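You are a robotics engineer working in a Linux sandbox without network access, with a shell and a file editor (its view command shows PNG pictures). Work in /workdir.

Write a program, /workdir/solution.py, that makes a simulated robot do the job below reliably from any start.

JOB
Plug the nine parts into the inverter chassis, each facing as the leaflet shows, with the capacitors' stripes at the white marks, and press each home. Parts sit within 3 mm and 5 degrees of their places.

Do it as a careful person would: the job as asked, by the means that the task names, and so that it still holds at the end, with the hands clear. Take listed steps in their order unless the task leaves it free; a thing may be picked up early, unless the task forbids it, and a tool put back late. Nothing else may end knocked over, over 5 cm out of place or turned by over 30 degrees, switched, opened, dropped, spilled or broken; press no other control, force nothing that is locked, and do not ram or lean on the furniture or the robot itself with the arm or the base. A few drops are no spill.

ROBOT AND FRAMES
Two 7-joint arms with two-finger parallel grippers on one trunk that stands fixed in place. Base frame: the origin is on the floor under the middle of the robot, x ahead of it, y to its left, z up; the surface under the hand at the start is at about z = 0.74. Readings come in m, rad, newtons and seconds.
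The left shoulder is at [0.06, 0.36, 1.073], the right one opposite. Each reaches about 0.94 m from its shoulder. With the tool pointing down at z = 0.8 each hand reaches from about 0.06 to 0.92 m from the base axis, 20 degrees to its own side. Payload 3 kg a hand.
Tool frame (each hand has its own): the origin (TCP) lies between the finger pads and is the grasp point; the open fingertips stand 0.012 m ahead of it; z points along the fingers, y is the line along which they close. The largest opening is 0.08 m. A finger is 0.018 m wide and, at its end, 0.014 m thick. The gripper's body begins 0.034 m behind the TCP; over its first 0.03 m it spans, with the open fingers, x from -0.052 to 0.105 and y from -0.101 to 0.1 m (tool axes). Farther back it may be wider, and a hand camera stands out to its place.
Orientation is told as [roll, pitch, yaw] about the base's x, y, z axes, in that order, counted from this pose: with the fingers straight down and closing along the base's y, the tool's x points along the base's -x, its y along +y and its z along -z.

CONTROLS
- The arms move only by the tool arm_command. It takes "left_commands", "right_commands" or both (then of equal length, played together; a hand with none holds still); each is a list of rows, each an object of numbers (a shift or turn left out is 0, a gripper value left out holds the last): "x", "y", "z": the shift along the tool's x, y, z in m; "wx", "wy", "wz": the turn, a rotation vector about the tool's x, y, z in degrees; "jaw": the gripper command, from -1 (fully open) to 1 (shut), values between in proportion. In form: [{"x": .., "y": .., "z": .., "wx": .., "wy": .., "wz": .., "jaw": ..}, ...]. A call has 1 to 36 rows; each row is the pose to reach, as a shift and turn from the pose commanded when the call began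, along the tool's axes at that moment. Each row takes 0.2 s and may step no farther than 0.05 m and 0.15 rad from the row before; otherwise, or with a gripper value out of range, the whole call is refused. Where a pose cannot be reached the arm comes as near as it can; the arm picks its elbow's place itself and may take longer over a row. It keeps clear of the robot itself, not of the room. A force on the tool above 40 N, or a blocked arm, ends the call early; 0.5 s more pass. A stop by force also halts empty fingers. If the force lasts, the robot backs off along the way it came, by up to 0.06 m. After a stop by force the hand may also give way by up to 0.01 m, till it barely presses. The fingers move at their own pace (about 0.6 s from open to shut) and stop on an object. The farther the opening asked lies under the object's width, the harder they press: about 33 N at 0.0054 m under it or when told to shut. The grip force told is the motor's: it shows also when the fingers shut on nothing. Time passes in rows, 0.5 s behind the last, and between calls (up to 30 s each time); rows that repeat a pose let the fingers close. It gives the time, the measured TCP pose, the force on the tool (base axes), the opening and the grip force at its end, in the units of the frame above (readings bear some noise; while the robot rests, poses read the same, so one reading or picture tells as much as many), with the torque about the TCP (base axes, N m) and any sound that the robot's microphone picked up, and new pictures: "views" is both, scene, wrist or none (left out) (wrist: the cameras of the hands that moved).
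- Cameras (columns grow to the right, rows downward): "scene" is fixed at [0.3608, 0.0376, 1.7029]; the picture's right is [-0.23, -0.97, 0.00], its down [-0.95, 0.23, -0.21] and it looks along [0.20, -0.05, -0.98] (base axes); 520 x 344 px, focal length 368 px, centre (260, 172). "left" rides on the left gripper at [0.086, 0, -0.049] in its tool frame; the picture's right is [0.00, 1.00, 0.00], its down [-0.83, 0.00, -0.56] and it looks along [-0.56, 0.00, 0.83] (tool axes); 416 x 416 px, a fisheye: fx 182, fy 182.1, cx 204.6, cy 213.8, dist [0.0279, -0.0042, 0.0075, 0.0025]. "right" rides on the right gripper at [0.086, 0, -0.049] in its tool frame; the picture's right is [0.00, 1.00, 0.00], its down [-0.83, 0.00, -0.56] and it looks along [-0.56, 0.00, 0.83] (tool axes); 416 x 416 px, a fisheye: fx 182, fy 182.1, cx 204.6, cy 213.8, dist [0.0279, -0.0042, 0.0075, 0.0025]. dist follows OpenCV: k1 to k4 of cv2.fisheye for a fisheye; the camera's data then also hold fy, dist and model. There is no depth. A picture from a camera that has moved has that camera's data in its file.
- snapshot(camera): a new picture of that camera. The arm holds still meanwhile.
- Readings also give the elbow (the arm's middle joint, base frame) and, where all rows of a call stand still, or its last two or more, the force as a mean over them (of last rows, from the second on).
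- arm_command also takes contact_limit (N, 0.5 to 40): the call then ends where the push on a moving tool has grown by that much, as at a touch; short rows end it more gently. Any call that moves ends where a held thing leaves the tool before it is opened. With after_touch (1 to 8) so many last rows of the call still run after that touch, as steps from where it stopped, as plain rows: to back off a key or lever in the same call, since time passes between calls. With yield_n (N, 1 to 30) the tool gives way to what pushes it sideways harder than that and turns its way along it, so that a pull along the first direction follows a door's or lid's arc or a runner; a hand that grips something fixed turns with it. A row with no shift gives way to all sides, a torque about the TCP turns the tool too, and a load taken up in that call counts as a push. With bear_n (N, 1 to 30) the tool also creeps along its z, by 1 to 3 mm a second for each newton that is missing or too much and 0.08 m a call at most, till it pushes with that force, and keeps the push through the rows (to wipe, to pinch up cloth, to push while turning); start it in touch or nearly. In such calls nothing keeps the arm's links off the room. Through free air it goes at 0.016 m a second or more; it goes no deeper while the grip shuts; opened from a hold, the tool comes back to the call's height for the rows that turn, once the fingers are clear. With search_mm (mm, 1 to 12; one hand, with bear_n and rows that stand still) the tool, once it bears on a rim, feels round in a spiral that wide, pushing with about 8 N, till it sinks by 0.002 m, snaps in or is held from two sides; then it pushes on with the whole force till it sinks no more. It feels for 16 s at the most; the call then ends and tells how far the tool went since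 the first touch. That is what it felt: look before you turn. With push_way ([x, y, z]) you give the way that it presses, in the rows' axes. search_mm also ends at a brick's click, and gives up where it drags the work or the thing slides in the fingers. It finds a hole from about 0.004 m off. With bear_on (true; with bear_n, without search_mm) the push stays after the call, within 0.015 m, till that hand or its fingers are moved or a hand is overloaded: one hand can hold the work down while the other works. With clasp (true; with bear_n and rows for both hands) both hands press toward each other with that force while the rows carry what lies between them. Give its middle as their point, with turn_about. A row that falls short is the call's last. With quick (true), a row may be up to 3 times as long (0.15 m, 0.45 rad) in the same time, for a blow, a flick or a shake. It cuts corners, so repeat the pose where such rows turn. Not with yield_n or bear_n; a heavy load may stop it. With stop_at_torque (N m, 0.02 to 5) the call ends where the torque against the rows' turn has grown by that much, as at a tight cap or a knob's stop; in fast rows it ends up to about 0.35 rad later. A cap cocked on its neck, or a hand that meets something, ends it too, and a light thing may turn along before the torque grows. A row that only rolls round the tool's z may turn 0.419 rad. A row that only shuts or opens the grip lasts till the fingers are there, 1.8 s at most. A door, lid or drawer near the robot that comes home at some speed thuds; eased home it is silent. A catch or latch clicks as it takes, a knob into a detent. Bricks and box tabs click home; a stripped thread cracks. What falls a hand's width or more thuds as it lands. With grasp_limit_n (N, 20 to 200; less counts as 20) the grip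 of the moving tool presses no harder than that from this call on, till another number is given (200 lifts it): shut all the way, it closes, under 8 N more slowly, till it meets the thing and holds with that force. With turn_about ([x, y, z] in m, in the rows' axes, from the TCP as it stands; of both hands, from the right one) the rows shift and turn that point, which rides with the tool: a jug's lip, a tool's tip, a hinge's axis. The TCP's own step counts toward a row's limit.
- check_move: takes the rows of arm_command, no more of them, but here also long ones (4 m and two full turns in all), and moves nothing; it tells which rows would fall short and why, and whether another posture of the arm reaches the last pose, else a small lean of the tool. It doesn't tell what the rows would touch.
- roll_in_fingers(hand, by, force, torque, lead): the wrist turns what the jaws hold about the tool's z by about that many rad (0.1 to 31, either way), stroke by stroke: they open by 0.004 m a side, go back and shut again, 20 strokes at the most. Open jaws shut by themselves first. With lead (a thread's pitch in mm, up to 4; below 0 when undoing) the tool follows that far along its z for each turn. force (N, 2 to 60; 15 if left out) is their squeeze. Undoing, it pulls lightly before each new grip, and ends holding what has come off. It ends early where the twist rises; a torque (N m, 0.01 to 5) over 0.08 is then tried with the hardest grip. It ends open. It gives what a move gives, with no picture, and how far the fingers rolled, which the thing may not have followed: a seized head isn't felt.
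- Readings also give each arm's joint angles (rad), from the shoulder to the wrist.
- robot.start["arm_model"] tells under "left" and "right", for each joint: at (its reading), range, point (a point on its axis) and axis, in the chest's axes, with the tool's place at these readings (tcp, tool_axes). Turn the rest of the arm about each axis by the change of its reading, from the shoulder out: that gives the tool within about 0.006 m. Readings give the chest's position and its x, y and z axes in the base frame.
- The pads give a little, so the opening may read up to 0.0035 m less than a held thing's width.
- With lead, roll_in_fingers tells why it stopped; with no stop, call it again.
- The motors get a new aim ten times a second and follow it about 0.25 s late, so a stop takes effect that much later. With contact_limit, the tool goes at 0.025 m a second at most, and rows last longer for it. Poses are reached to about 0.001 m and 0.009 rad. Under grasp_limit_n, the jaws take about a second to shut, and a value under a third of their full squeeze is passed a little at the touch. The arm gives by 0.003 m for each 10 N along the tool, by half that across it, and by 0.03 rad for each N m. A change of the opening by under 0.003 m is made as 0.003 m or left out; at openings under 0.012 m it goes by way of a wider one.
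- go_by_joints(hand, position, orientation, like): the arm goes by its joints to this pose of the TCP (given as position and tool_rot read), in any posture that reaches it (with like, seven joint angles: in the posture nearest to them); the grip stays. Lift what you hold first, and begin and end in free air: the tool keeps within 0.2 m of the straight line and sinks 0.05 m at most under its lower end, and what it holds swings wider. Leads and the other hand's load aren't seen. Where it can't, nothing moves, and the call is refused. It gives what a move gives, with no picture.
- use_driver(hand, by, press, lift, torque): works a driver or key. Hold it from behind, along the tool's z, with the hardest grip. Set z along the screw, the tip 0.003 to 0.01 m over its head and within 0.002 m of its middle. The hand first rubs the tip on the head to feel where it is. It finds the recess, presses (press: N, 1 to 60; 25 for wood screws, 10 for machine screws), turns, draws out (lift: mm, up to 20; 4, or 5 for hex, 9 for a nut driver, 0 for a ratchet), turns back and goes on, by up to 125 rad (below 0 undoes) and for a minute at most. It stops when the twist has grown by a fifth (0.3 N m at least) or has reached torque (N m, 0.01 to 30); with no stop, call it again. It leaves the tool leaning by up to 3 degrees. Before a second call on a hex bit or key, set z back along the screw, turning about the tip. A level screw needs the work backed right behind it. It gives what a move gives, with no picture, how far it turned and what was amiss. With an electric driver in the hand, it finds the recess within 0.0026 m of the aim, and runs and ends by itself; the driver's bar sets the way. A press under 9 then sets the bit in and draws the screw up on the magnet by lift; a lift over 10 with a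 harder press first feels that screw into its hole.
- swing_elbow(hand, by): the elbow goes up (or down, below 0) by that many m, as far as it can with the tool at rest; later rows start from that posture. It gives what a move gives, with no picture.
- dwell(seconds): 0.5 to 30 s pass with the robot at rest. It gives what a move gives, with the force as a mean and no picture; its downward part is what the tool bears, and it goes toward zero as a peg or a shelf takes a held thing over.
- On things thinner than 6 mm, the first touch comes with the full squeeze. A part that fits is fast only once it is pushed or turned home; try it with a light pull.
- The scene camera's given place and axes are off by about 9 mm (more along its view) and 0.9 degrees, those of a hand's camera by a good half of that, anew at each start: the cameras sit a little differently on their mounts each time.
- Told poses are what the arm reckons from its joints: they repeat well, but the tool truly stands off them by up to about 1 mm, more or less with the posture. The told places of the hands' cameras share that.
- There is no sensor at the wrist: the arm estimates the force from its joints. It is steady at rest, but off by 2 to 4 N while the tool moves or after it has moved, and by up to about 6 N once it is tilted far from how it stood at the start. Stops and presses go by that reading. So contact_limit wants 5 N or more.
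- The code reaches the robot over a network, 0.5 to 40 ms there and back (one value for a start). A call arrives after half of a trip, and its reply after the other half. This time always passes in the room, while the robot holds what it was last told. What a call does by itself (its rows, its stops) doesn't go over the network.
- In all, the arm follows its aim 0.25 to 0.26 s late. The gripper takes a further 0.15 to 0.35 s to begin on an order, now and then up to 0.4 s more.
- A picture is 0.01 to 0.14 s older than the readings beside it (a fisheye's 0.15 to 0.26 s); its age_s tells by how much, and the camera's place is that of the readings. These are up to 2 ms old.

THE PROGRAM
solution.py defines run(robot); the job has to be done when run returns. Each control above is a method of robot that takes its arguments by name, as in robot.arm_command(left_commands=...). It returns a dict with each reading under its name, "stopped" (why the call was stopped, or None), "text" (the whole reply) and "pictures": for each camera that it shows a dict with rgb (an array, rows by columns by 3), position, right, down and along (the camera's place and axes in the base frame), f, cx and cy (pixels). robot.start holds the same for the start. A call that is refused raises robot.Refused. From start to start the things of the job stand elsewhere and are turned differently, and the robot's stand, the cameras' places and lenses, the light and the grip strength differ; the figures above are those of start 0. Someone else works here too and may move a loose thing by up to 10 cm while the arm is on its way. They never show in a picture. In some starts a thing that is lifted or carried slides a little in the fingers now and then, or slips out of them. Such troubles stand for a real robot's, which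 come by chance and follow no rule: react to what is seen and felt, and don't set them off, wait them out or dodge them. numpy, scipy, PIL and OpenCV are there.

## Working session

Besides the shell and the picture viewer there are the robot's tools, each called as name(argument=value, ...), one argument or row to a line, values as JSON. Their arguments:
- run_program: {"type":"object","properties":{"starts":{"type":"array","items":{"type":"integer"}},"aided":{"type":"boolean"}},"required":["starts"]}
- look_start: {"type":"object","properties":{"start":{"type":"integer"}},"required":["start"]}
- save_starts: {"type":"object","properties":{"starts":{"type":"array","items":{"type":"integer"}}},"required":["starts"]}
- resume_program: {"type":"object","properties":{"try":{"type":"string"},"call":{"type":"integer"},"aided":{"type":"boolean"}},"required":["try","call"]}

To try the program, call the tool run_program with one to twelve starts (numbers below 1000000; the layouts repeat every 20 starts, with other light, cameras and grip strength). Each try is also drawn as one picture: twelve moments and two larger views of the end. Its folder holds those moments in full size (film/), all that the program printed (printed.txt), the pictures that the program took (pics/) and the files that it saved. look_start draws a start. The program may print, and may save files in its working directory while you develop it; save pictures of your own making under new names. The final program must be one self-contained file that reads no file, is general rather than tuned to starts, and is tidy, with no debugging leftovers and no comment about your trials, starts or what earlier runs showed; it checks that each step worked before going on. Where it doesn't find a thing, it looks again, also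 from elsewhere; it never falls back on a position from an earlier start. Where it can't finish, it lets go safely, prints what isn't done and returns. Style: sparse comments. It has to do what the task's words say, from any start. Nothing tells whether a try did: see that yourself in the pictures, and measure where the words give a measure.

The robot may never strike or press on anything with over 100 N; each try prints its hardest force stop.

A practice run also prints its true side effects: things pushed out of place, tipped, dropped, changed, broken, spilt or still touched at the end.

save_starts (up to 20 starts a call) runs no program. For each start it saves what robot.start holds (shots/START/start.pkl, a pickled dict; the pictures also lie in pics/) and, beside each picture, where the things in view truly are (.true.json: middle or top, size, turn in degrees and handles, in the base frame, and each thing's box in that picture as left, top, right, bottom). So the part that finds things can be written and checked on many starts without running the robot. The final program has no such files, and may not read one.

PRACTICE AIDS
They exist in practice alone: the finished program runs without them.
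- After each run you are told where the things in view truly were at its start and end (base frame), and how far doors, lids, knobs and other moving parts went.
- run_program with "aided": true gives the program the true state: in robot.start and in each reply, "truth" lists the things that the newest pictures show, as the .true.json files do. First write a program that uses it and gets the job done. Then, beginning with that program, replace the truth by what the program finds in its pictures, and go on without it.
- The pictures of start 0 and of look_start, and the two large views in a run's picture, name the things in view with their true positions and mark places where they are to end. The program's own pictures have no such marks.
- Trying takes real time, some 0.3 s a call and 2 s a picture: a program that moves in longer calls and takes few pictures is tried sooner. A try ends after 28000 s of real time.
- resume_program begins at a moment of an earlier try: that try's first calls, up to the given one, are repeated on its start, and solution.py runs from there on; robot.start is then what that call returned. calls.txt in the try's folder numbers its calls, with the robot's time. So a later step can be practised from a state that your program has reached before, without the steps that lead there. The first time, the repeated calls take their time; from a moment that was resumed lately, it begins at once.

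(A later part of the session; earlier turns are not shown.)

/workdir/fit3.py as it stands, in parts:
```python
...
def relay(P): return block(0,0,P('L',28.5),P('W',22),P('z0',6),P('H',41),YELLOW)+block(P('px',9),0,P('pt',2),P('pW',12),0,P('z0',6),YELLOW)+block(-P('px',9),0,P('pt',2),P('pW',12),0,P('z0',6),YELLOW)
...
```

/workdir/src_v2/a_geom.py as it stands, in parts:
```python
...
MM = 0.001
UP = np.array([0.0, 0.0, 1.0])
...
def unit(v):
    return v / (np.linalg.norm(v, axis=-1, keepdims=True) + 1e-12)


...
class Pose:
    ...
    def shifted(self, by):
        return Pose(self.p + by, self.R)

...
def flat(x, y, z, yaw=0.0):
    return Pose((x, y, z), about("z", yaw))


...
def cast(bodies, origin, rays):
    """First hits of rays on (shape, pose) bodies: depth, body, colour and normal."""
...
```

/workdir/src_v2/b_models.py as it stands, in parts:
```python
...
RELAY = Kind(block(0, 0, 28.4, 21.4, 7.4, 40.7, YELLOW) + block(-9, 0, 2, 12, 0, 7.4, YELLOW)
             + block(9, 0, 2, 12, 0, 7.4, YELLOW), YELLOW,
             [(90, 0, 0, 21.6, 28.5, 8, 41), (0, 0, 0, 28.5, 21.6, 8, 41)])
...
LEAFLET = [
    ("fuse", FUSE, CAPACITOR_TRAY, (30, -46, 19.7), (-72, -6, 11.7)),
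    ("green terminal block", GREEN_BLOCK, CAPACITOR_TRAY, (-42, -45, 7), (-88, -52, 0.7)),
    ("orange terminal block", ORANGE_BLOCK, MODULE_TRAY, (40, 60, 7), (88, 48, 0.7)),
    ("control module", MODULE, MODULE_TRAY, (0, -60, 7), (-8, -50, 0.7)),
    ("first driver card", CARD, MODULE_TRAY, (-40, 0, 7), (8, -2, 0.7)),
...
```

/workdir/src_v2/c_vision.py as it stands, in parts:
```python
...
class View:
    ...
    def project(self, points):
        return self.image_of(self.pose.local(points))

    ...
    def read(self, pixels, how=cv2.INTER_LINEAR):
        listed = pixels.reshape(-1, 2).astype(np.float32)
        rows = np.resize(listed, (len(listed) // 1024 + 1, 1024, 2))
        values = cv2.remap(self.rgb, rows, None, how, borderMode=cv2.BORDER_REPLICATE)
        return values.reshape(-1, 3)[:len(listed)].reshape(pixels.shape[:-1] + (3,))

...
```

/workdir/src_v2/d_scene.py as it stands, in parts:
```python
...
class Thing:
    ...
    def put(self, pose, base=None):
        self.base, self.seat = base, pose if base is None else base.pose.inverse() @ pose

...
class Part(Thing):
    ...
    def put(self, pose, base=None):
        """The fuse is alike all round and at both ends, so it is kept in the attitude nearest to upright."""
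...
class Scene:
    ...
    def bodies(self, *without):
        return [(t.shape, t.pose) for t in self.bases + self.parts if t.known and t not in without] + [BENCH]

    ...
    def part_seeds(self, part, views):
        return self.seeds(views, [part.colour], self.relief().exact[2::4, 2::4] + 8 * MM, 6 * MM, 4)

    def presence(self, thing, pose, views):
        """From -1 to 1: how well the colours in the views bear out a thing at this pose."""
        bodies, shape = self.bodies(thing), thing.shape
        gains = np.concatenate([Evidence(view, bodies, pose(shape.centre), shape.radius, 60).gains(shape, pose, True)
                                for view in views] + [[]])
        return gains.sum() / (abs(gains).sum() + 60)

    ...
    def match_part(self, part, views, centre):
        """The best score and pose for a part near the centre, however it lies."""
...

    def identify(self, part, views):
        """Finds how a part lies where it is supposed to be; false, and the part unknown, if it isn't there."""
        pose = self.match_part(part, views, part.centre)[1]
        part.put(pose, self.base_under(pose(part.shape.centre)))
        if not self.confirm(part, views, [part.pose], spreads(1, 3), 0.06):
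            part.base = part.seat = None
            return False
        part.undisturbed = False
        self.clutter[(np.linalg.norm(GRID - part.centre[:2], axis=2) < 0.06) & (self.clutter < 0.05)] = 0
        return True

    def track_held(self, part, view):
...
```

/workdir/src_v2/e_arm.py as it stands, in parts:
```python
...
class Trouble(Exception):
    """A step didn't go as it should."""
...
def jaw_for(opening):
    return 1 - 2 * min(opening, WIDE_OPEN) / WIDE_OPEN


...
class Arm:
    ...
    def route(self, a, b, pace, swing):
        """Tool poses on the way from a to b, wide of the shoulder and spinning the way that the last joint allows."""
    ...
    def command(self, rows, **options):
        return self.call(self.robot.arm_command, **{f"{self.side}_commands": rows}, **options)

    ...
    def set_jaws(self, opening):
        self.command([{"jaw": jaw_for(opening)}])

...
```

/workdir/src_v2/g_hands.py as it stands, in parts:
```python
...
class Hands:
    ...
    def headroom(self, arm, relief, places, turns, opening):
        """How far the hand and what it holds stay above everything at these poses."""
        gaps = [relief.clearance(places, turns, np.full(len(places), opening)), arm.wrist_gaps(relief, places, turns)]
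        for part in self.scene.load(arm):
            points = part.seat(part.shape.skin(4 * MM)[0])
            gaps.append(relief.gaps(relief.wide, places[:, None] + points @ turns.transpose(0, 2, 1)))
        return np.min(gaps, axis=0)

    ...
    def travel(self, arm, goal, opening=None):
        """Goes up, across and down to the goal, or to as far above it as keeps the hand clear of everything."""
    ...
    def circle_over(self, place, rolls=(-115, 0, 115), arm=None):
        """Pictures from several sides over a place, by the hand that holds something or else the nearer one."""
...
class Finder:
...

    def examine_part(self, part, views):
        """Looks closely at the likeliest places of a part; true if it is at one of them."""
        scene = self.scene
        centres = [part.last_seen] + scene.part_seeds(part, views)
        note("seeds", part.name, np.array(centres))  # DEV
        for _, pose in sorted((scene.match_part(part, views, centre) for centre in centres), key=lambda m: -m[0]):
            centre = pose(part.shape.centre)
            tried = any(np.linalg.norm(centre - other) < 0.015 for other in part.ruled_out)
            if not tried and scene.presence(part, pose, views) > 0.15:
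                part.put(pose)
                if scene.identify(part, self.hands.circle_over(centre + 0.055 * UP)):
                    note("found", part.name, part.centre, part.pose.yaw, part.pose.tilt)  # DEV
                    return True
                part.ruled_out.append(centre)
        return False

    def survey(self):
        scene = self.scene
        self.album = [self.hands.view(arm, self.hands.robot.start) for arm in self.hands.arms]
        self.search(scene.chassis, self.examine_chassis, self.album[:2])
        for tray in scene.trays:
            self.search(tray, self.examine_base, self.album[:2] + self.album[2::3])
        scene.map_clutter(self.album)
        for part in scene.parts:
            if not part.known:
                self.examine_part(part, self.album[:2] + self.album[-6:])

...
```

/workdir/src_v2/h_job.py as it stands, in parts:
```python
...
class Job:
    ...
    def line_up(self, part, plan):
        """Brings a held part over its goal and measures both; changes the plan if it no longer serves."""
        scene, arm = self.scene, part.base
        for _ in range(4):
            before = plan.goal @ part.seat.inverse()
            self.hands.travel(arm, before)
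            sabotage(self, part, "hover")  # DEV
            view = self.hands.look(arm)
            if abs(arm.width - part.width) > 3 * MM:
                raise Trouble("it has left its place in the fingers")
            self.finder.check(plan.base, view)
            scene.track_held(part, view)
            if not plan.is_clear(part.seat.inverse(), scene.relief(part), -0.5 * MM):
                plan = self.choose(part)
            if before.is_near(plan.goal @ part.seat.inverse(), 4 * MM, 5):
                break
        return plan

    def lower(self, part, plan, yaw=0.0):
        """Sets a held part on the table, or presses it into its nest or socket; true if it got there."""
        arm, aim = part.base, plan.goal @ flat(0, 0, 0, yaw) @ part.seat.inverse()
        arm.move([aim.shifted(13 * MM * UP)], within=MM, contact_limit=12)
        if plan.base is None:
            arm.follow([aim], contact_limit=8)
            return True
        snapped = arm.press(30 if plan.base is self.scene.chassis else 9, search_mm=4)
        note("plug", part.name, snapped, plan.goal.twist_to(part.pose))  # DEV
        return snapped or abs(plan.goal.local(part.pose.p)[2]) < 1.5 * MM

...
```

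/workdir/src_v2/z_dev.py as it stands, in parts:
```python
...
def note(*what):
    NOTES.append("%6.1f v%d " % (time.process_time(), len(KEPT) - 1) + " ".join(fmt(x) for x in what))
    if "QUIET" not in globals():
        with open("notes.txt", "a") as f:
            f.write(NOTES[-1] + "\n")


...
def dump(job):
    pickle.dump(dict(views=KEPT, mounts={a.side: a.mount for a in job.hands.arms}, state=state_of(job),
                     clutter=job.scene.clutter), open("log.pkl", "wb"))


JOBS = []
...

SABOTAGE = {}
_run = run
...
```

```bash
cd /workdir && OMP_NUM_THREADS=1 python3 t13.py 014_start41 014_start43 015_start40 015_start42 015_start45 015_start46 015_start47 015_start48 015_start49 015_start50 015_start52 015_start54 015_start55 015_start56 2>&1 | grep dip | paste - - - - 
```

```text
-1 h4.9 dip -0.001 mid -0.030 54:62	-1 h5.6 dip 0.033 mid 0.013 42:61	-1 h6.0 dip 0.089 mid 0.089 46:44	-1 h6.6 dip 0.095 mid 0.036 56:51
-1 h7.1 dip 0.103 mid 0.103 46:43	-1 h7.3 dip 0.129 mid 0.129 45:65	-1 h7.6 dip -0.007 mid -0.072 55:36	-1 h7.8 dip 0.118 mid 0.089 41:61
-1 h8.1 dip 0.148 mid 0.146 48:36	-1 h8.1 dip 0.151 mid 0.151 40:52	-1 h8.3 dip 0.161 mid 0.094 49:36	-1 h8.3 dip 0.150 mid 0.016 45:41
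-1 h8.4 dip 0.141 mid 0.141 45:36	-1 h8.6 dip 0.129 mid 0.026 50:37	-1 h8.7 dip 0.141 mid 0.141 54:45	-1 h8.7 dip 0.008 mid -0.049 52:36
-1 h8.7 dip 0.122 mid 0.122 41:44	-1 h8.8 dip 0.096 mid 0.095 42:49	-1 h8.8 dip 0.100 mid 0.097 42:39	-1 h9.0 dip 0.096 mid 0.096 42:45
-1 h9.0 dip 0.134 mid 0.134 56:53	-1 h9.3 dip 0.192 mid 0.192 46:54	-1 h9.4 dip 0.159 mid 0.122 45:40	-1 h9.4 dip 0.177 mid 0.177 40:36
-1 h9.4 dip 0.153 mid 0.087 56:36	-1 h9.5 dip 0.150 mid 0.150 48:39	-1 h9.5 dip 0.109 mid 0.074 43:39	-1 h9.6 dip 0.182 mid 0.152 55:51
-1 h9.7 dip 0.145 mid 0.074 46:39	-1 h9.8 dip 0.152 mid 0.152 40:53	-1 h10.0 dip 0.098 mid 0.098 49:51	-1 h10.2 dip 0.107 mid 0.107 42:44
-1 h10.2 dip 0.135 mid 0.096 54:63	-1 h10.3 dip 0.109 mid 0.109 42:50	-1 h10.3 dip 0.150 mid 0.150 42:59	-1 h10.4 dip 0.094 mid 0.094 47:55
-1 h10.5 dip 0.150 mid 0.123 43:55	-1 h10.6 dip 0.127 mid 0.110 41:23	-1 h10.7 dip 0.112 mid 0.112 54:57	-1 h10.8 dip 0.128 mid 0.128 42:43
-1 h10.8 dip 0.092 mid 0.061 47:36	-1 h10.8 dip 0.086 mid 0.078 54:60	-1 h11.0 dip 0.137 mid 0.080 49:48	-1 h11.2 dip 0.097 mid 0.097 49:50
-1 h11.3 dip 0.188 mid 0.183 46:36	-1 h11.5 dip 0.154 mid 0.152 42:58	-1 h11.6 dip 0.157 mid 0.150 48:47	-1 h11.8 dip 0.113 mid 0.106 54:56
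-1 h12.1 dip 0.120 mid 0.102 54:59	-1 h12.1 dip 0.121 mid 0.121 49:47	-1 h12.3 dip 0.005 mid -0.053 55:33	-1 h12.5 dip 0.191 mid 0.140 41:41
-1 h12.9 dip 0.185 mid 0.185 54:48	-1 h12.9 dip 0.194 mid 0.166 50:40	-1 h13.0 dip 0.104 mid 0.104 47:51	-1 h13.6 dip 0.175 mid 0.148 41:22
-1 h13.6 dip 0.124 mid 0.124 47:29	-1 h13.6 dip 0.147 mid 0.147 47:54	-1 h13.6 dip 0.157 mid 0.061 48:46	-1 h14.1 dip 0.167 mid 0.048 48:30
-1 h14.7 dip 0.182 mid 0.136 40:32	-1 h14.7 dip 0.124 mid 0.115 47:50	-1 h14.8 dip 0.131 mid 0.081 47:28	-1 h14.9 dip 0.180 mid 0.180 41:47
-1 h15.1 dip 0.118 mid 0.117 47:53	-1 h15.3 dip 0.257 mid 0.257 56:42	-1 h15.6 dip 0.201 mid 0.201 54:52	-1 h15.6 dip 0.169 mid 0.070 40:31
-1 h15.7 dip 0.171 mid 0.104 40:21	-1 h16.0 dip 0.206 mid 0.165 56:44	-1 h16.2 dip 0.219 mid 0.186 54:54	-1 h16.3 dip 0.190 mid 0.190 45:33
-1 h16.7 dip 0.186 mid 0.186 54:41	-1 h16.9 dip 0.192 mid 0.192 43:45	-1 h17.0 dip 0.156 mid 0.101 47:43	-1 h17.5 dip 0.222 mid -0.055 43:47
-1 h25.7 dip 0.222 mid 0.176 54:53	-1 h26.9 dip 0.268 mid 0.268 56:43	-1 h28.3 dip 0.185 mid 0.074 43:46	 1 h9.1 dip 0.019 mid 0.019 41:37
 1 h9.2 dip -0.007 mid -0.007 56:46	 1 h9.6 dip 0.028 mid 0.010 50:30	 1 h9.7 dip 0.007 mid -0.008 41:58	 1 h10.2 dip 0.029 mid 0.027 49:45
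 1 h10.3 dip 0.012 mid -0.012 41:52	 1 h10.4 dip 0.004 mid -0.012 49:43	 1 h10.7 dip 0.009 mid -0.009 41:50	 1 h10.9 dip -0.001 mid -0.002 41:57
 1 h11.3 dip 0.012 mid 0.012 47:30	 1 h11.5 dip 0.007 mid -0.006 50:45	 1 h11.8 dip 0.015 mid 0.000 49:30	 1 h12.4 dip 0.013 mid 0.010 50:43
 1 h12.9 dip -0.001 mid -0.001 56:50	 1 h13.2 dip 0.013 mid 0.004 48:44	 1 h13.4 dip -0.001 mid -0.003 47:48	 1 h13.9 dip 0.004 mid -0.026 48:42
 1 h14.6 dip 0.004 mid -0.009 47:46	 1 h14.7 dip 0.009 mid 0.004 56:49	 1 h18.2 dip 0.004 mid 0.004 49:44	 1 h19.6 dip 0.003 mid -0.000 41:51
 1 h21.6 dip 0.008 mid -0.000 50:44	 1 h22.6 dip 0.004 mid 0.000 48:43	 1 h26.2 dip 0.004 mid 0.001 47:47	
```

```bash
cd /workdir && python3 - <<'E'
import re
p='src/d_scene.py'; s=open(p).read()
s=s.replace('''    def identify(self, part, views):
''','''    def faces_away(self, relay, views):
        """True if the views put the relay's print on its back; its shape is alike both ways round."""
        vote = 0.0
        for view, side in itertools.product(views, (-1, 1)):
            face = relay.pose((np.mgrid[-10:11, 0:1, 19:34].T[:, 0] + (0, 10.8 * side, 0)) * MM)
            to = (face - view.pose.p).reshape(-1, 3)
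            if (cast(self.bodies() + [view.hand], view.pose.p, unit(to))[0] > np.linalg.norm(to, axis=1)).all():
                pixels = view.project(face)
                lines = np.log(view.read(pixels).mean((1, 2)) + 5)
                ink = ((lines[:-8] + lines[8:]) / 2 - lines[4:-4]).max()
                vote += side * (min(ink, 0.11) - 0.055) * ConvexHull(pixels.reshape(-1, 2)).volume
                note("ink", side, ink, ConvexHull(pixels.reshape(-1, 2)).volume)  # DEV
        return vote > 0

    def identify(self, part, views):
''')
s=s.replace('''            return False
        part.undisturbed = False
''','''            return False
        if part.kind is RELAY and self.faces_away(part, views):
            part.seat = part.seat @ flat(0, 0, 0, 180)
        part.undisturbed = False
''')
open(p,'w').write(s)

p='src/g_hands.py'; s=open(p).read()
a=s.index('    def examine_part('); b=s.index('    def survey(')
s=s[:a]+'''    def sightings(self, part, views):
        """The poses at which the views may show a part, the likeliest first."""
        scene = self.scene
        centres = [part.last_seen] + scene.part_seeds(part, views)
        note("seeds", part.name, np.array(centres))  # DEV
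        matches = sorted((scene.match_part(part, views, centre) for centre in centres), key=lambda match: -match[0])
        return [pose for _, pose in matches if scene.presence(part, pose, views) > 0.15]

    def examine_part(self, part, views):
        """Looks closely at the likeliest places of a part; true if it is at one of them."""
        poses, enough = self.sightings(part, views), len(part.ruled_out) + 5
        while poses and len(part.ruled_out) < enough:
            pose = poses.pop(0)
            centre = pose(part.shape.centre)
            if all(np.linalg.norm(centre - other) > 0.015 for other in part.ruled_out):
                part.put(pose)
                close = self.hands.circle_over(centre + 0.055 * UP)
                if self.scene.identify(part, close):
                    note("found", part.name, part.centre, part.pose.yaw, part.pose.tilt)  # DEV
                    return True
                part.ruled_out.append(centre)
                poses = self.sightings(part, close)[:1] + poses
        return False

'''+s[b:]
open(p,'w').write(s)

p='src/h_job.py'; s=open(p).read()
s=s.replace("aim.shifted(13 * MM * UP)","aim.shifted(15 * MM * UP)")
s=s.replace('''            self.hands.travel(arm, before)
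            sabotage(self, part, "hover")  # DEV
''','''            sabotage(self, part, before)  # DEV
            self.hands.travel(arm, before)
''')
open(p,'w').write(s)

p='src/z_dev.py'; s=open(p).read()
a=s.index('SABOTAGE = {}')
s=s[:a]+'''DROPS = 3
DROP_NAMES = None
_run = run
TO_DROP, DICE = [], []


def sabotage(job, part, goal):
    if part.name not in TO_DROP:
        return
    TO_DROP.remove(part.name)
    arm, dice = part.base, DICE[0]
    share = dice.choice([0, dice.random(), dice.random(), 1])
    places, turns = arm.route(arm.pose, goal, 5 * MM, 0.05)
    k = min(int(share * len(places)), len(places) - 1)
    relief = job.scene.relief(part)
    level = (places[:, 2] - job.hands.headroom(arm, relief, places, turns, arm.width)).max() + 0.018
    job.hands.travel(arm, Pose(np.r_[places[k, :2], level], turns[k]))
    note("EVENT sabotage", part.name, share, part.centre)
    ahead = min(k + 12, len(places) - 1)
    rows = arm.rows([Pose(np.r_[places[j, :2], level], turns[j]) for j in np.linspace(k, ahead, 7).astype(int)[1:]])
    rows[0]["jaw"] = jaw_for(arm.width + 6 * MM)
    arm.command(rows)
    arm.set_jaws(0)
    raise Trouble("sabotage")


def run(robot):
    DICE.append(np.random.default_rng(int(np.sum(robot.start["pictures"]["left"]["rgb"])) + 1))
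    TO_DROP.extend(DROP_NAMES or DICE[0].choice([row[0] for row in LEAFLET], DROPS, replace=False))
    try:
        _run(robot)
    finally:
        note("end", robot.snapshot(camera="scene").get("t"))
        dump(JOBS[-1])
'''
open(p,'w').write(s)
E
./build.sh dev
```

```text
1770 solution.py
```

run_program(
  starts=[64,71,73,77,78,79],
)

```text
start 64: the program ran to its end; ended at 675 s after 295 calls; force stops 0; side effects: none; picture: runs/016_start64/film.png
truly, at the start (base frame, m): inverter chassis middle [0.53, 0.144, 0.768], turned 13.0 degrees; link capacitor middle [0.637, 0.43, 0.772], turned -82.0 degrees; link capacitor middle [0.648, 0.355, 0.772], turned -82.0 degrees; green terminal block middle [0.581, 0.433, 0.759], turned 173.0 degrees; cartridge fuse middle [0.551, 0.35, 0.76], turned -82.0 degrees; yellow relay middle [0.642, -0.063, 0.767], turned -91.0 degrees; orange terminal block middle [0.64, -0.143, 0.761], turned -91.0 degrees; driver card middle [0.582, -0.061, 0.77], turned -91.0 degrees; driver card middle [0.58, -0.141, 0.77], turned -91.0 degrees; control module middle [0.521, -0.1, 0.759], turned -91.0 degrees; module tray middle [0.581, -0.101, 0.747], turned -91.0 degrees; capacitor tray middle [0.593, 0.386, 0.749], turned -82.0 degrees; yellow banana plug middle [0.772, -0.156, 0.751], turned -90.0 degrees; yellow banana plug middle [0.772, -0.116, 0.751], turned -90.0 degrees; blue banana plug middle [0.772, -0.192, 0.751], turned -90.0 degrees; blue banana plug middle [0.772, -0.232, 0.751], turned -90.0 degrees
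truly, at the end (base frame, m): inverter chassis middle [0.529, 0.144, 0.768], turned 13.0 degrees; link capacitor middle [0.495, 0.184, 0.806], turned 12.0 degrees; link capacitor middle [0.439, 0.171, 0.806], turned 13.0 degrees; green terminal block middle [0.455, 0.074, 0.795], turned 13.0 degrees; cartridge fuse middle [0.46, 0.122, 0.792], turned 13.0 degrees; yellow relay middle [0.551, 0.198, 0.802], turned 13.0 degrees; orange terminal block middle [0.604, 0.211, 0.795], turned -167.0 degrees; driver card middle [0.537, 0.143, 0.805], turned 13.0 degrees; driver card middle [0.601, 0.158, 0.805], turned 13.0 degrees; control module middle [0.532, 0.094, 0.793], turned 14.0 degrees; capacitor tray middle [0.593, 0.386, 0.749], turned -82.0 degrees
orange terminal block: sabotage
control module: sabotage
first capacitor: sabotage
All nine parts are home.

start 71: the program ran to its end; ended at 581 s after 244 calls; force stops 0; side effects: none; picture: runs/016_start71/film.png
truly, at the start (base frame, m): inverter chassis middle [0.647, 0.109, 0.768], turned 169.0 degrees; link capacitor middle [0.74, 0.418, 0.772], turned -90.0 degrees; link capacitor middle [0.74, 0.342, 0.772], turned -90.0 degrees; green terminal block middle [0.711, 0.507, 0.754], turned -78.0 degrees; cartridge fuse middle [0.644, 0.35, 0.76], turned -90.0 degrees; yellow relay middle [0.75, -0.06, 0.767], turned -90.0 degrees; orange terminal block middle [0.75, -0.14, 0.761], turned -90.0 degrees; driver card middle [0.689, -0.06, 0.77], turned -90.0 degrees; driver card middle [0.689, -0.14, 0.77], turned -90.0 degrees; control module middle [0.606, -0.165, 0.758], turned -75.0 degrees; module tray middle [0.69, -0.1, 0.747], turned -90.0 degrees; blue banana plug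 middle [0.872, -0.192, 0.751], turned -90.0 degrees; yellow banana plug middle [0.872, -0.156, 0.751], turned -90.0 degrees; blue banana plug middle [0.872, -0.232, 0.751], turned -90.0 degrees; yellow banana plug middle [0.872, -0.116, 0.751], turned -90.0 degrees; white banana plug middle [0.872, -0.268, 0.751], turned -90.0 degrees
truly, at the end (base frame, m): inverter chassis middle [0.645, 0.108, 0.768], turned 171.0 degrees; link capacitor middle [0.661, 0.058, 0.806], turned 171.0 degrees; link capacitor middle [0.718, 0.049, 0.806], turned 172.0 degrees; green terminal block middle [0.74, 0.145, 0.795], turned 171.0 degrees; cartridge fuse middle [0.716, 0.102, 0.792], turned 171.0 degrees; yellow relay middle [0.603, 0.066, 0.802], turned 170.0 degrees; orange terminal block middle [0.55, 0.075, 0.795], turned 170.0 degrees; driver card middle [0.637, 0.112, 0.805], turned 171.0 degrees; driver card middle [0.572, 0.122, 0.805], turned 170.0 degrees; control module middle [0.66, 0.156, 0.793], turned 171.0 degrees; capacitor tray middle [0.69, 0.379, 0.749], turned -90.0 degrees
fuse: sabotage
green terminal block: sabotage
orange terminal block: sabotage
All nine parts are home.

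start 73: the program ran to its end; ended at 659 s after 287 calls; force stops 0; side effects: none; picture: runs/016_start73/film.png
truly, at the start (base frame, m): inverter chassis middle [0.599, 0.025, 0.768], turned 24.0 degrees; link capacitor middle [0.64, 0.318, 0.772], turned -90.0 degrees; link capacitor middle [0.64, 0.242, 0.772], turned -90.0 degrees; green terminal block middle [0.593, 0.407, 0.754], turned 128.0 degrees; cartridge fuse middle [0.544, 0.25, 0.76], turned -90.0 degrees; yellow relay middle [0.65, -0.16, 0.767], turned -90.0 degrees; orange terminal block middle [0.65, -0.24, 0.761], turned -90.0 degrees; driver card middle [0.589, -0.16, 0.77], turned -90.0 degrees; driver card middle [0.589, -0.24, 0.77], turned -90.0 degrees; control module middle [0.54, -0.14, 0.757], turned -112.0 degrees; module tray middle [0.59, -0.2, 0.747], turned -90.0 degrees; capacitor tray middle [0.59, 0.28, 0.749], turned -90.0 degrees; green banana plug middle [0.772, 0.296, 0.751], turned -90.0 degrees; green banana plug middle [0.772, 0.336, 0.751], turned -90.0 degrees; yellow banana plug middle [0.772, -0.216, 0.751], turned -90.0 degrees; black banana plug middle [0.772, 0.372, 0.751], turned -90.0 degrees
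truly, at the end (base frame, m): inverter chassis middle [0.599, 0.025, 0.768], turned 23.0 degrees; link capacitor middle [0.559, 0.058, 0.806], turned 23.0 degrees; link capacitor middle [0.505, 0.035, 0.806], turned 21.0 degrees; green terminal block middle [0.539, -0.057, 0.795], turned 23.0 degrees; cartridge fuse middle [0.535, -0.009, 0.792], turned 23.0 degrees; yellow relay middle [0.611, 0.083, 0.801], turned 23.0 degrees; orange terminal block middle [0.661, 0.104, 0.795], turned 24.0 degrees; driver card middle [0.607, 0.025, 0.805], turned 23.0 degrees; driver card middle [0.668, 0.052, 0.805], turned 23.0 degrees; control module middle [0.611, -0.024, 0.793], turned 23.0 degrees; capacitor tray middle [0.59, 0.28, 0.749], turned -90.0 degrees; grey t-shirt middle [0.709, 0.66, 0.769], its own corners (two of the hem, then the upper outer ends) [[0.613, 0.786, 0.745], [0.607, 0.582, 0.742], [0.684, 0.743, 0.759], [0.788, 0.711, 0.769]], the middle of its top edge [0.805, 0.736, 0.742], 21% lying open
fuse: sabotage
fuse: the fuse isn't where it was
orange terminal block: sabotage
first driver card: sabotage
All nine parts are home.

start 77: the program ran to its end; ended at 740 s after 319 calls; force stops 0; side effects: none; picture: runs/016_start77/film.png
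truly, at the start (base frame, m): inverter chassis middle [0.607, 0.086, 0.768], turned 176.0 degrees; link capacitor middle [0.64, 0.318, 0.772], turned -90.0 degrees; link capacitor middle [0.64, 0.242, 0.772], turned -90.0 degrees; green terminal block middle [0.592, 0.214, 0.759], turned -40.0 degrees; cartridge fuse middle [0.544, 0.25, 0.76], turned -90.0 degrees; yellow relay middle [0.642, -0.164, 0.767], turned -98.0 degrees; orange terminal block middle [0.631, -0.243, 0.761], turned -98.0 degrees; driver card middle [0.582, -0.156, 0.77], turned -98.0 degrees; driver card middle [0.571, -0.235, 0.77], turned -98.0 degrees; control module middle [0.532, -0.232, 0.756], turned -119.0 degrees; capacitor tray middle [0.59, 0.28, 0.749], turned -90.0 degrees; module tray middle [0.577, -0.195, 0.747], turned -98.0 degrees; green banana plug middle [0.772, 0.336, 0.751], turned -90.0 degrees; green banana plug middle [0.772, 0.296, 0.751], turned -90.0 degrees; black banana plug middle [0.772, 0.372, 0.751], turned -90.0 degrees; black banana plug middle [0.772, 0.412, 0.751], turned -90.0 degrees
truly, at the end (base frame, m): inverter chassis middle [0.606, 0.085, 0.768], turned 176.0 degrees; link capacitor middle [0.627, 0.038, 0.806], turned 176.0 degrees; link capacitor middle [0.684, 0.034, 0.806], turned 177.0 degrees; green terminal block middle [0.698, 0.131, 0.795], turned 175.0 degrees; cartridge fuse middle [0.679, 0.086, 0.792], turned 176.0 degrees; yellow relay middle [0.569, 0.04, 0.801], turned 176.0 degrees; orange terminal block middle [0.515, 0.044, 0.795], turned 176.0 degrees; driver card middle [0.599, 0.089, 0.805], turned 176.0 degrees; driver card middle [0.533, 0.094, 0.805], turned 175.0 degrees; control module middle [0.618, 0.135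, 0.793], turned 176.0 degrees; capacitor tray middle [0.59, 0.28, 0.749], turned -90.0 degrees; grey t-shirt middle [0.709, 0.66, 0.769], its own corners (two of the hem, then the upper outer ends) [[0.613, 0.786, 0.745], [0.607, 0.582, 0.742], [0.684, 0.743, 0.759], [0.788, 0.711, 0.769]], the middle of its top edge [0.805, 0.736, 0.742], 21% lying open
orange terminal block: sabotage
first capacitor: sabotage
first capacitor: the first capacitor isn't where it was
second capacitor: sabotage
All nine parts are home.

start 78: the program ran to its end; ended at 750 s after 313 calls; force stops 0; side effects: none; picture: runs/016_start78/film.png
truly, at the start (base frame, m): inverter chassis middle [0.513, -0.009, 0.768], turned 178.0 degrees; link capacitor middle [0.645, 0.272, 0.772], turned -88.0 degrees; link capacitor middle [0.648, 0.196, 0.772], turned -88.0 degrees; green terminal block middle [0.477, 0.267, 0.754], turned -149.0 degrees; cartridge fuse middle [0.551, 0.201, 0.76], turned -88.0 degrees; yellow relay middle [0.646, -0.219, 0.767], turned -95.0 degrees; orange terminal block middle [0.639, -0.299, 0.761], turned -95.0 degrees; driver card middle [0.586, -0.214, 0.77], turned -95.0 degrees; driver card middle [0.579, -0.293, 0.77], turned -95.0 degrees; control module middle [0.505, -0.301, 0.757], turned -127.0 degrees; capacitor tray middle [0.597, 0.232, 0.749], turned -88.0 degrees; green banana plug middle [0.772, 0.246, 0.751], turned -90.0 degrees; module tray middle [0.583, -0.254, 0.747], turned -95.0 degrees; green banana plug middle [0.772, 0.286, 0.751], turned -90.0 degrees; black banana plug middle [0.772, 0.322, 0.751], turned -90.0 degrees; yellow banana plug middle [0.772, -0.306, 0.751], turned -90.0 degrees
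truly, at the end (base frame, m): inverter chassis middle [0.513, -0.009, 0.768], turned 178.0 degrees; link capacitor middle [0.535, -0.056, 0.806], turned 177.0 degrees; link capacitor middle [0.593, -0.058, 0.806], turned 178.0 degrees; green terminal block middle [0.603, 0.04, 0.795], turned 178.0 degrees; cartridge fuse middle [0.585, -0.005, 0.792], turned 178.0 degrees; yellow relay middle [0.477, -0.056, 0.802], turned 178.0 degrees; orange terminal block middle [0.424, -0.054, 0.795], turned 178.0 degrees; driver card middle [0.505, -0.006, 0.805], turned 178.0 degrees; driver card middle [0.439, -0.004, 0.805], turned 178.0 degrees; control module middle [0.522, 0.041, 0.793], turned 178.0 degrees; grey t-shirt middle [0.709, 0.61, 0.769], its own corners (two of the hem, then the upper outer ends) [[0.613, 0.736, 0.745], [0.607, 0.532, 0.742], [0.684, 0.693, 0.759], [0.788, 0.661, 0.769]], the middle of its top edge [0.805, 0.686, 0.742], 21% lying open; module tray middle [0.583, -0.254, 0.747], turned -95.0 degrees; capacitor tray middle [0.596, 0.232, 0.749], turned -88.0 degrees
control module: sabotage
first driver card: sabotage
first driver card: the first driver card isn't where it was
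relay: sabotage
All nine parts are home.

start 79: the program ran to its end; ended at 692 s after 297 calls; force stops 0; side effects: none; picture: runs/016_start79/film.png
truly, at the start (base frame, m): inverter chassis middle [0.605, 0.137, 0.768], turned -69.0 degrees; link capacitor middle [0.74, 0.418, 0.772], turned -90.0 degrees; link capacitor middle [0.74, 0.342, 0.772], turned -90.0 degrees; green terminal block middle [0.587, 0.481, 0.754], turned 10.0 degrees; cartridge fuse middle [0.644, 0.35, 0.76], turned -90.0 degrees; yellow relay middle [0.75, -0.06, 0.767], turned -90.0 degrees; orange terminal block middle [0.75, -0.14, 0.761], turned -90.0 degrees; driver card middle [0.689, -0.06, 0.77], turned -90.0 degrees; driver card middle [0.689, -0.14, 0.77], turned -90.0 degrees; control module middle [0.633, -0.161, 0.757], turned -131.0 degrees; module tray middle [0.69, -0.1, 0.747], turned -90.0 degrees; capacitor tray middle [0.69, 0.38, 0.749], turned -90.0 degrees; yellow banana plug middle [0.872, -0.156, 0.751], turned -90.0 degrees; blue banana plug middle [0.872, -0.192, 0.751], turned -90.0 degrees; yellow banana plug middle [0.872, -0.116, 0.751], turned -90.0 degrees; blue banana plug middle [0.872, -0.232, 0.751], turned -90.0 degrees
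truly, at the end (base frame, m): inverter chassis middle [0.604, 0.137, 0.768], turned -69.0 degrees; link capacitor middle [0.639, 0.175, 0.806], turned -72.0 degrees; link capacitor middle [0.619, 0.23, 0.806], turned -70.0 degrees; green terminal block middle [0.525, 0.201, 0.795], turned -69.0 degrees; cartridge fuse middle [0.574, 0.202, 0.792], turned -69.0 degrees; yellow relay middle [0.662, 0.122, 0.802], turned -70.0 degrees; orange terminal block middle [0.68, 0.071, 0.795], turned -69.0 degrees; driver card middle [0.605, 0.128, 0.805], turned -70.0 degrees; driver card middle [0.628, 0.066, 0.805], turned -70.0 degrees; control module middle [0.555, 0.127, 0.793], turned -70.0 degrees; capacitor tray middle [0.69, 0.38, 0.749], turned -90.0 degrees
fuse: sabotage
fuse: the fuse isn't where it was
relay: sabotage
first capacitor: sabotage
All nine parts are home.
```

```bash
cd /workdir && python3 brief.py 016 | cut -c1-220; grep -n "orange" runs/016_start64/notes.txt | cut -c1-260
```

```text
== 016_start64 v85 end None
v20 found green terminal block [0.5826, 0.4331, 0.7604] 173.06 1.64
v25 held green terminal block 0.77 [-0.3 -0.0 5.7 | -0.11 1.23 0.11] 0.38 [-0.7 0.1 -0.4 | 0.06 0.10 -0.02] [0.38, 0.34, 0.77, 0.77, 0.32, 0.41]
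v28 EVENT sabotage orange terminal block 0.13 [0.6344, -0.094, 0.8224]
v28 TROUBLE orange terminal block sabotage
v28 EVENT dropped orange terminal block [0.629, -0.0359, 0.8225]
v34 found orange terminal block [0.6582, -0.0918, 0.7562] 20.59 101.58
v34 plan orange terminal block right 26.62 [0.0, 0.011, 0.0155] 1.58 11.22 32.20 42.20 None [0.454, -0.3238, 0.7477] 88.78
v36 held orange terminal block 0.74 [-1.3 0.1 7.7 | -0.02 2.52 0.01] 0.19 [-1.0 0.1 -1.6 | -0.01 1.38 0.02] [0.19, 0.12, 0.59, 0.74, 0.7, 0.72]
v38 plan orange terminal block right 15.32 [0.0, 0.0105, 0.0237] 33.66 55.00 32.20 42.20 None [0.35, -0.058, 0.74] 0.00
v43 press 30 311.00 None [2.8, -1.1, 0.6] stopped in row 6 (left hand): it sank and bears again, or is held from two sides; the commanded pose is now the measured one
v43 plug orange terminal block False [0.8 -0.1 0.0 | -0.36 -0.11 -0.51]
v45 EVENT sabotage control module 1.00 [0.5341, 0.0936, 0.8216]
v45 TROUBLE control module sabotage
v45 EVENT dropped control module [0.5339, 0.0936, 0.8205]
v51 found control module [0.5299, 0.0925, 0.801] 13.46 23.19
v55 track first driver card 0.65 0.16 [-0.7 -0.0 -0.1 | -0.17 -0.10 0.19] 
v58 track second driver card 0.70 0.25 [-0.2 0.1 -0.0 | -0.20 0.09 0.34] 
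v64 EVENT sabotage first capacitor 0.00 [0.6451, 0.3523, 0.8394]
v64 TROUBLE first capacitor sabotage
v64 EVENT dropped first capacitor [0.6006, 0.3126, 0.8401]
v70 found first capacitor [0.5893, 0.331, 0.7635] -20.14 90.03
v70 plan first capacitor left 26.09 [0.0048, 0.0013, 0.014] 1.06 0.00 34.60 44.60 None [0.4039, 0.5524, 0.7572] 90.00
v73 plan first capacitor left 17.35 [0.0043, 0.0012, 0.0477] 34.98 54.97 34.60 44.60 chassis [0.4394, 0.1707, 0.7818] 0.05
v74 track first capacitor 0.78 0.14 [-0.4 -0.0 1.0 | -0.13 0.78 0.09] 
v75 press 30 584.30 None [-2.5, -4.7, 0.6] stopped in row 6 (left hand): it sank and bears again, or is held from two sides; the commanded pose is now the measured one
v75 plug first capacitor False [1.0 0.6 6.0 | 1.83 2.27 0.01]
v77 track first capacitor 0.84 0.99 [0.1 0.3 0.1 | -0.04 0.30 4.06] 
v78 press 30 618.10 None [3.4, 1.2, 2.7] stopped in row 6 (left hand): it sank and bears again, or is held from two sides; the commanded pose is now the measured one
== 016_start71 v73 end None
v20 found green terminal block [0.7109, 0.5079, 0.7546] -78.34 0.15
v23 found control module [0.6053, -0.1657, 0.7583] -74.39 19.51
v24 EVENT sabotage fuse 1.00 [0.7177, 0.1007, 0.8225]
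v24 TROUBLE fuse sabotage
v24 EVENT dropped fuse [0.7192, 0.1004, 0.8204]
v30 found fuse [0.7192, 0.1026, 0.7985] 170.32 0.16
v33 EVENT sabotage green terminal block 0.00 [0.7116, 0.5025, 0.8311]
v33 TROUBLE green terminal block sabotage
v33 EVENT dropped green terminal block [0.7161, 0.4442, 0.8307]
v39 found green terminal block [0.7127, 0.4842, 0.7545] -84.89 0.73
v43 EVENT sabotage orange terminal block 0.00 [0.7461, -0.137, 0.8276]
v43 TROUBLE orange terminal block sabotage
v43 EVENT dropped orange terminal block [0.7059, -0.0929, 0.8265]
v49 found orange terminal block [0.7397, -0.1293, 0.7697] -93.86 0.30
v51 plug orange terminal block True [-0.2 2.8 0.6 | -0.46 0.11 -0.12]
v54 track chassis 0.61 0.06 [-1.0 -2.8 0.2 | -0.25 -0.02 0.34] 
v55 track chassis 0.58 0.04 [0.5 -0.8 0.3 | 0.02 -0.09 0.43] 
v57 track chassis 0.84 0.93 [0.7 3.8 0.2 | -0.02 -0.14 -0.62] other
== 016_start73 v83 end None
v20 found green terminal block [0.5932, 0.4077, 0.7549] 126.08 0.53
v23 found control module [0.5388, -0.14, 0.7574] -112.24 0.48
v24 EVENT sabotage fuse 0.09 [0.5432, 0.2262, 0.8213]
v24 TROUBLE fuse sabotage
v24 EVENT dropped fuse [0.5406, 0.1672, 0.8211]
v30 found fuse [0.5438, 0.232, 0.7641] -85.83 9.22
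v33 track fuse 0.56 0.97 [0.6 0.1 0.2 | -0.02 0.31 0.22] 
v33 TROUBLE fuse the fuse isn't where it was
v40 EVENT sabotage orange terminal block 1.00 [0.6597, 0.1041, 0.8238]
v40 TROUBLE orange terminal block sabotage
v40 EVENT dropped orange terminal block [0.661, 0.1038, 0.8229]
v46 found orange terminal block [0.7348, 0.1672, 0.7495] -137.28 89.07
v46 plan orange terminal block left 26.62 [0.0, -0.011, 0.018] 0.93 0.00 32.20 42.20 None [0.3651, 0.1583, 0.7478] 90.00
v49 plan orange terminal block left 15.56 [0.0, -0.0079, 0.0303] 50.69 40.00 32.20 42.20 None [0.358, 0.146, 0.74] 0.00
v59 EVENT sabotage first driver card 1.00 [0.6073, 0.0253, 0.85]
v59 TROUBLE first driver card sabotage
v59 EVENT dropped first driver card [0.6066, 0.0261, 0.8489]
v65 found first driver card [0.6008, 0.0239, 0.8117] 23.13 18.09
== 016_start77 v95 end None
v20 found green terminal block [0.5931, 0.2128, 0.7606] -41.20 0.51
v23 found control module [0.5313, -0.2327, 0.7562] -119.06 43.38
v30 EVENT sabotage orange terminal block 0.00 [0.6288, -0.2401, 0.826]
v30 TROUBLE orange terminal block sabotage
v30 EVENT dropped orange terminal block [0.6071, -0.1842, 0.8268]
v36 found orange terminal block [0.6277, -0.2363, 0.7697] -100.14 0.54
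v39 plan control module right 11.44 [0.0, -0.0057, 0.0225] 8.42 35.00 56.00 66.00 None [0.362, -0.042, 0.74] 0.00
v50 held second driver card 0.75 [-0.4 0.4 6.9 | 0.20 0.35 -0.07] 0.65 [-0.7 0.0 0.5 | 0.33 0.74 0.13] [0.65, 0.61, 0.74, 0.75, 0.75, 0.55]
v56 EVENT sabotage first capacitor 0.24 [0.6515, 0.1892, 0.8478]
v56 TROUBLE first capacitor sabotage
v56 EVENT dropped first capacitor [0.6635, 0.1317, 0.8479]
v62 found first capacitor [0.6729, 0.2144, 0.7631] -1.06 89.78
v62 plan first capacitor left 26.03 [0.0043, -0.0025, 0.0323] 4.82 5.00 34.60 44.60 None [0.3329, 0.1618, 0.7572] 90.00
v65 track first capacitor 0.69 0.41 [-2.5 -4.2 0.8 | 0.32 0.66 -0.91] other
v65 plan first capacitor left 17.85 [0.0021, -0.0012, 0.0357] 34.39 40.54 34.60 44.60 None [0.3578, 0.1295, 0.7404] 17.45
v67 held first capacitor 0.32 [-3.1 0.2 1.4 | -0.02 2.39 -0.15] 0.21 [0.1 -0.3 -1.0 | 0.03 -1.13 0.95] [0.21, 0.06, 0.28, 0.24, 0.32, 0.16]
v67 plan first capacitor left 25.90 [0.0041, -0.0022, 0.0333] 40.31 32.83 33.90 43.90 None [0.3456, 0.1001, 0.7572] 90.00
v68 held first capacitor 0.32 [8.8 0.2 -7.9 | 1.14 -31.65 4.31] 0.30 [-0.2 0.2 -0.8 | 0.01 -0.33 -0.32] [0.3, 0.22, 0.12, 0.11, 0.14, 0.32]
v68 plan first capacitor left 13.56 [-0.006, 0.0031, 0.0299] 32.89 13.39 33.90 43.90 None [0.3541, 0.1244, 0.7404] 17.45
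v69 held first capacitor 0.46 [-0.0 -0.6 -0.6 | -0.01 0.16 3.50] 0.46 [-0.0 -0.6 -0.6 | -0.01 0.16 3.50] [0.46, 0.38, 0.19, 0.2, 0.36, 0.12]
v70 track first capacitor 0.27 0.45 [0.4 -2.2 -0.3 | -1.92 -0.37 0.08] 
v70 TROUBLE first capacitor the first capacitor isn't where it was
v73 track first capacitor 0.20 0.50 [-10.9 5.9 2.8 | -1.29 -1.10 0.14] other
v76 found first capacitor [0.3591, 0.0996, 0.7577] -169.49 89.07
v76 plan first capacitor left 17.57 [0.0043, -0.0012, 0.0317] 34.24 38.33 34.60 44.60 None [0.3616, 0.1286, 0.7404] 17.45
v83 EVENT sabotage second capacitor 0.09 [0.64, 0.2876, 0.8721]
v83 TROUBLE second capacitor sabotage
v83 EVENT dropped second capacitor [0.6358, 0.2293, 0.8718]
v89 found second capacitor [0.6352, 0.27, 0.77] -104.58 16.95
== 016_start78 v90 end None
v20 found green terminal block [0.4766, 0.2672, 0.7548] -149.37 0.92
v23 found control module [0.5049, -0.301, 0.758] -127.16 0.43
v25 held fuse 0.43 [-0.9 0.4 -0.9 | 0.00 -1.19 0.04] 0.43 [-0.9 0.4 -0.9 | 0.00 -1.19 0.04] [0.43, 0.15, 0.34, 0.26, 0.42, 0.42]
v33 EVENT sabotage control module 1.00 [0.5223, 0.0406, 0.8279]
v33 TROUBLE control module sabotage
v33 EVENT dropped control module [0.5226, 0.0401, 0.8267]
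v39 found control module [0.5268, 0.0405, 0.8003] 177.93 23.14
v43 EVENT sabotage first driver card 0.63 [0.5327, -0.0801, 0.8393]
v43 TROUBLE first driver card sabotage
v43 EVENT dropped first driver card [0.5118, -0.0239, 0.8373]
v49 found first driver card [0.5099, -0.0449, 0.7954] -166.72 114.02
v49 plan first driver card right 28.32 [0.0, 0.0091, 0.013] 25.34 2.60 43.70 53.70 None [0.3462, 0.1816, 0.7446] 87.40
v52 plan first driver card left 18.40 [0.0, 0.0086, 0.0427] 32.70 55.01 43.70 53.70 chassis [0.5048, -0.0064, 0.7818] 0.03
v53 track first driver card 0.12 -0.98 [0.1 0.0 -0.1 | -0.04 -0.04 -0.42] 
v53 TROUBLE first driver card the first driver card isn't where it was
v56 track first driver card 0.01 -0.99 [0.1 0.0 -0.9 | -0.02 0.51 0.03] 
v59 found first driver card [0.3966, 0.1218, 0.7461] 151.10 86.95
v59 plan first driver card right 17.31 [0.0, 0.008, 0.0513] 46.95 40.01 43.70 53.70 chassis [0.5048, -0.0064, 0.7818] 0.03
v66 EVENT sabotage relay 0.00 [0.6426, -0.2157, 0.8347]
v66 TROUBLE relay sabotage
v66 EVENT dropped relay [0.6011, -0.1751, 0.8337]
v72 found relay [0.6536, -0.0441, 0.7554] 133.72 89.88
v72 plan relay right 31.62 [0.019, -0.0, 0.0127] 5.12 5.00 21.60 26.60 None [0.3478, 0.1844, 0.7542] 90.00
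v75 plan relay left 13.18 [0.0039, -0.0, 0.0353] 49.63 40.00 21.60 31.60 None [0.358, 0.202, 0.74] 0.00
== 016_start79 v85 end None
v20 found green terminal block [0.5887, 0.4799, 0.7555] 9.63 1.47
v23 found control module [0.6331, -0.1617, 0.7582] -131.80 0.20
v24 EVENT sabotage fuse 1.00 [0.5732, 0.2016, 0.8226]
v24 TROUBLE fuse sabotage
v24 EVENT dropped fuse [0.5743, 0.2017, 0.8206]
v30 found fuse [0.5744, 0.2002, 0.799] -69.12 0.79
v31 track fuse 0.57 0.95 [0.4 -0.0 -0.0 | -0.02 -0.38 0.15] 
v32 track fuse 0.54 0.95 [1.0 0.0 0.1 | 0.03 0.86 0.04] 
v32 TROUBLE fuse the fuse isn't where it was
v51 EVENT sabotage relay 0.54 [0.7008, 0.0415, 0.8505]
v51 TROUBLE relay sabotage
v51 EVENT dropped relay [0.6742, 0.0944, 0.8487]
v57 found relay [0.7466, 0.027, 0.753] -63.58 90.48
v57 plan relay left 28.48 [0.0, 0.005, 0.0133] 5.57 5.00 28.50 38.50 None [0.4398, -0.0364, 0.7507] 90.00
v60 plan relay right 13.62 [0.0, 0.0059, 0.0333] 49.76 40.00 28.50 38.50 None [0.45, -0.054, 0.74] 0.00
v67 EVENT sabotage first capacitor 0.74 [0.6479, 0.2542, 0.8394]
v67 TROUBLE first capacitor sabotage
v67 EVENT dropped first capacitor [0.6194, 0.2278, 0.8397]
v73 found first capacitor [0.6885, 0.2394, 0.7594] -94.39 91.36
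v73 plan first capacitor left 17.14 [-0.0039, 0.0, 0.0343] 51.43 39.98 34.60 44.60 chassis [0.6192, 0.2279, 0.782] 0.14
v73 check 13 left hand would fall short: row 4, 5, 6 (row 4: joint 1 at its end (1 is at the shoulder); short by 0.003 m and 0.087 rad; another posture of the arm reaches the last pos
v73 plan first capacitor left 18.40 [-0.0027, 0.0, 0.0193] 26.55 47.55 34.60 44.60 None [0.4622, 0.3535, 0.7404] 17.45
v74 track first capacitor 0.77 0.20 [0.3 0.2 0.9 | 0.14 -1.59 -0.87] 
9:  13.5 v17 nest orange terminal block 0.97
47:  28.8 v27 plan orange terminal block left 2.95 [0.0, -0.0008, 0.0269] 15.10 14.90 32.20 42.20 chassis [0.6052, 0.2107, 0.7818] 0.11
50:  29.2 v28 track orange terminal block 0.78 0.90 [0.1 0.1 -0.0 | -0.05 0.04 0.03] 
52:  29.3 v28 EVENT sabotage orange terminal block 0.13 [0.6344, -0.094, 0.8224]
53:  29.3 v28 TROUBLE orange terminal block sabotage
54:  29.3 v28 EVENT dropped orange terminal block [0.629, -0.0359, 0.8225]
56:  30.3 v31 seeds orange terminal block [[0.629, -0.0359, 0.8225], [0.658, -0.102, 0.7537], [0.89, -0.006, 0.748], [0.87, 0.126, 0.748], [0.226, 0.422, 0.748]]
57:  31.2 v31 match orange terminal block [(-357, -67, 91), (-352, -5, 91), (-198, -106, 15), (-417, 83, 97), (-429, -89, 90), (-350, 103, 83), (-544, -155, 11), (-717, 22, 14)]
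58:  32.0 v31 match orange terminal block [(5268, 21, 104), (4368, -160, 128), (4553, -161, 103), (3523, 110, 107), (2680, -128, 158), (3697, -151, 74), (3863, -72, 104), (5396, 21, 100)]
59:  32.7 v31 match orange terminal block [(36, -41, 65), (58, 42, 52), (50, 152, 57), (43, -165, 53), (21, -24, 73), (12, -55, 13), (25, -152, 25), (6, -143, 19)]
60:  33.3 v31 match orange terminal block [(76, -88, 44), (84, 88, 47), (69, -34, 63), (45, 99, 82), (61, -157, 37), (63, -51, 42), (72, 115, 38), (55, 62, 60)]
61:  34.0 v31 match orange terminal block [(22, 15, 21), (12, 4, 80), (30, 42, 20), (0, 40, 86), (38, 44, 26), (17, -31, 19), (17, -151, 77), (-13, 129, 82)]
62:  35.1 v34 match orange terminal block [(9410, -160, 94), (9240, -160, 93), (11724, 21, 102), (6676, 21, 162), (6209, 43, 155), (7120, 106, 104), (7222, 109, 102), (6601, -71, 91)]
63:  35.2 v34 track orange terminal block 0.84 0.97 [0.0 0.0 0.0 | 0.06 -0.03 -0.02] 
64:  35.2 v34 found orange terminal block [0.6582, -0.0918, 0.7562] 20.59 101.58
65:  36.3 v34 plan orange terminal block right 26.62 [0.0, 0.011, 0.0155] 1.58 11.22 32.20 42.20 None [0.454, -0.3238, 0.7477] 88.78
68:  36.8 v35 track orange terminal block 0.87 0.83 [0.1 -0.0 0.5 | -0.32 0.29 0.17] 
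70:  37.0 v36 held orange terminal block 0.74 [-1.3 0.1 7.7 | -0.02 2.52 0.01] 0.19 [-1.0 0.1 -1.6 | -0.01 1.38 0.02] [0.19, 0.12, 0.59, 0.74, 0.7, 0.72]
71:  37.3 v37 held orange terminal block 0.85 [-0.2 -0.2 -0.1 | 0.04 -0.28 -0.12] 0.85 [-0.2 -0.2 -0.1 | 0.04 -0.28 -0.12] [0.85, 0.76, 0.33, 0.3, 0.76, 0.58]
72:  37.5 v38 track orange terminal block 0.91 0.98 [0.1 -0.1 1.3 | -0.11 -0.21 0.07] 
73:  39.1 v38 plan orange terminal block right 15.32 [0.0, 0.0105, 0.0237] 33.66 55.00 32.20 42.20 None [0.35, -0.058, 0.74] 0.00
75:  39.3 v39 track orange terminal block 0.92 0.76 [-0.1 0.4 -0.7 | 0.52 -0.35 0.15] 
77:  39.6 v40 held orange terminal block 0.95 [-0.1 -0.1 -0.3 | -0.14 0.32 0.08] 0.95 [-0.1 -0.1 -0.3 | -0.14 0.32 0.08] [0.95, 0.87, 0.87, 0.85, 0.85, 0.28]
78:  39.8 v41 track orange terminal block 0.94 0.97 [-1.4 0.6 0.0 | -0.27 -0.44 -0.91] 
79:  42.6 v41 plan orange terminal block left 1.33 [-0.002, 0.0, 0.025] 0.39 0.11 16.00 26.00 chassis [0.6052, 0.2107, 0.7818] 0.11
81:  42.8 v42 track orange terminal block 0.80 0.97 [0.5 -0.1 0.0 | 0.18 0.03 0.16] 
84:  43.4 v43 held orange terminal block 0.76 [-0.8 -0.2 -0.9 | -0.06 0.56 0.07] 0.76 [-0.8 -0.2 -0.9 | -0.06 0.56 0.07] [0.76, 0.19, 0.39, 0.23, 0.33, 0.66]
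86:  43.4 v43 plug orange terminal block False [0.8 -0.1 0.0 | -0.36 -0.11 -0.51]
88:  44.0 v44 track orange terminal block 0.89 0.95 [0.3 0.2 0.1 | 0.16 -0.17 -0.43] 
215:  97.7 v85 track orange terminal block 0.71 0.93 [0.0 -0.2 0.2 | -0.53 -0.07 0.15] 
```

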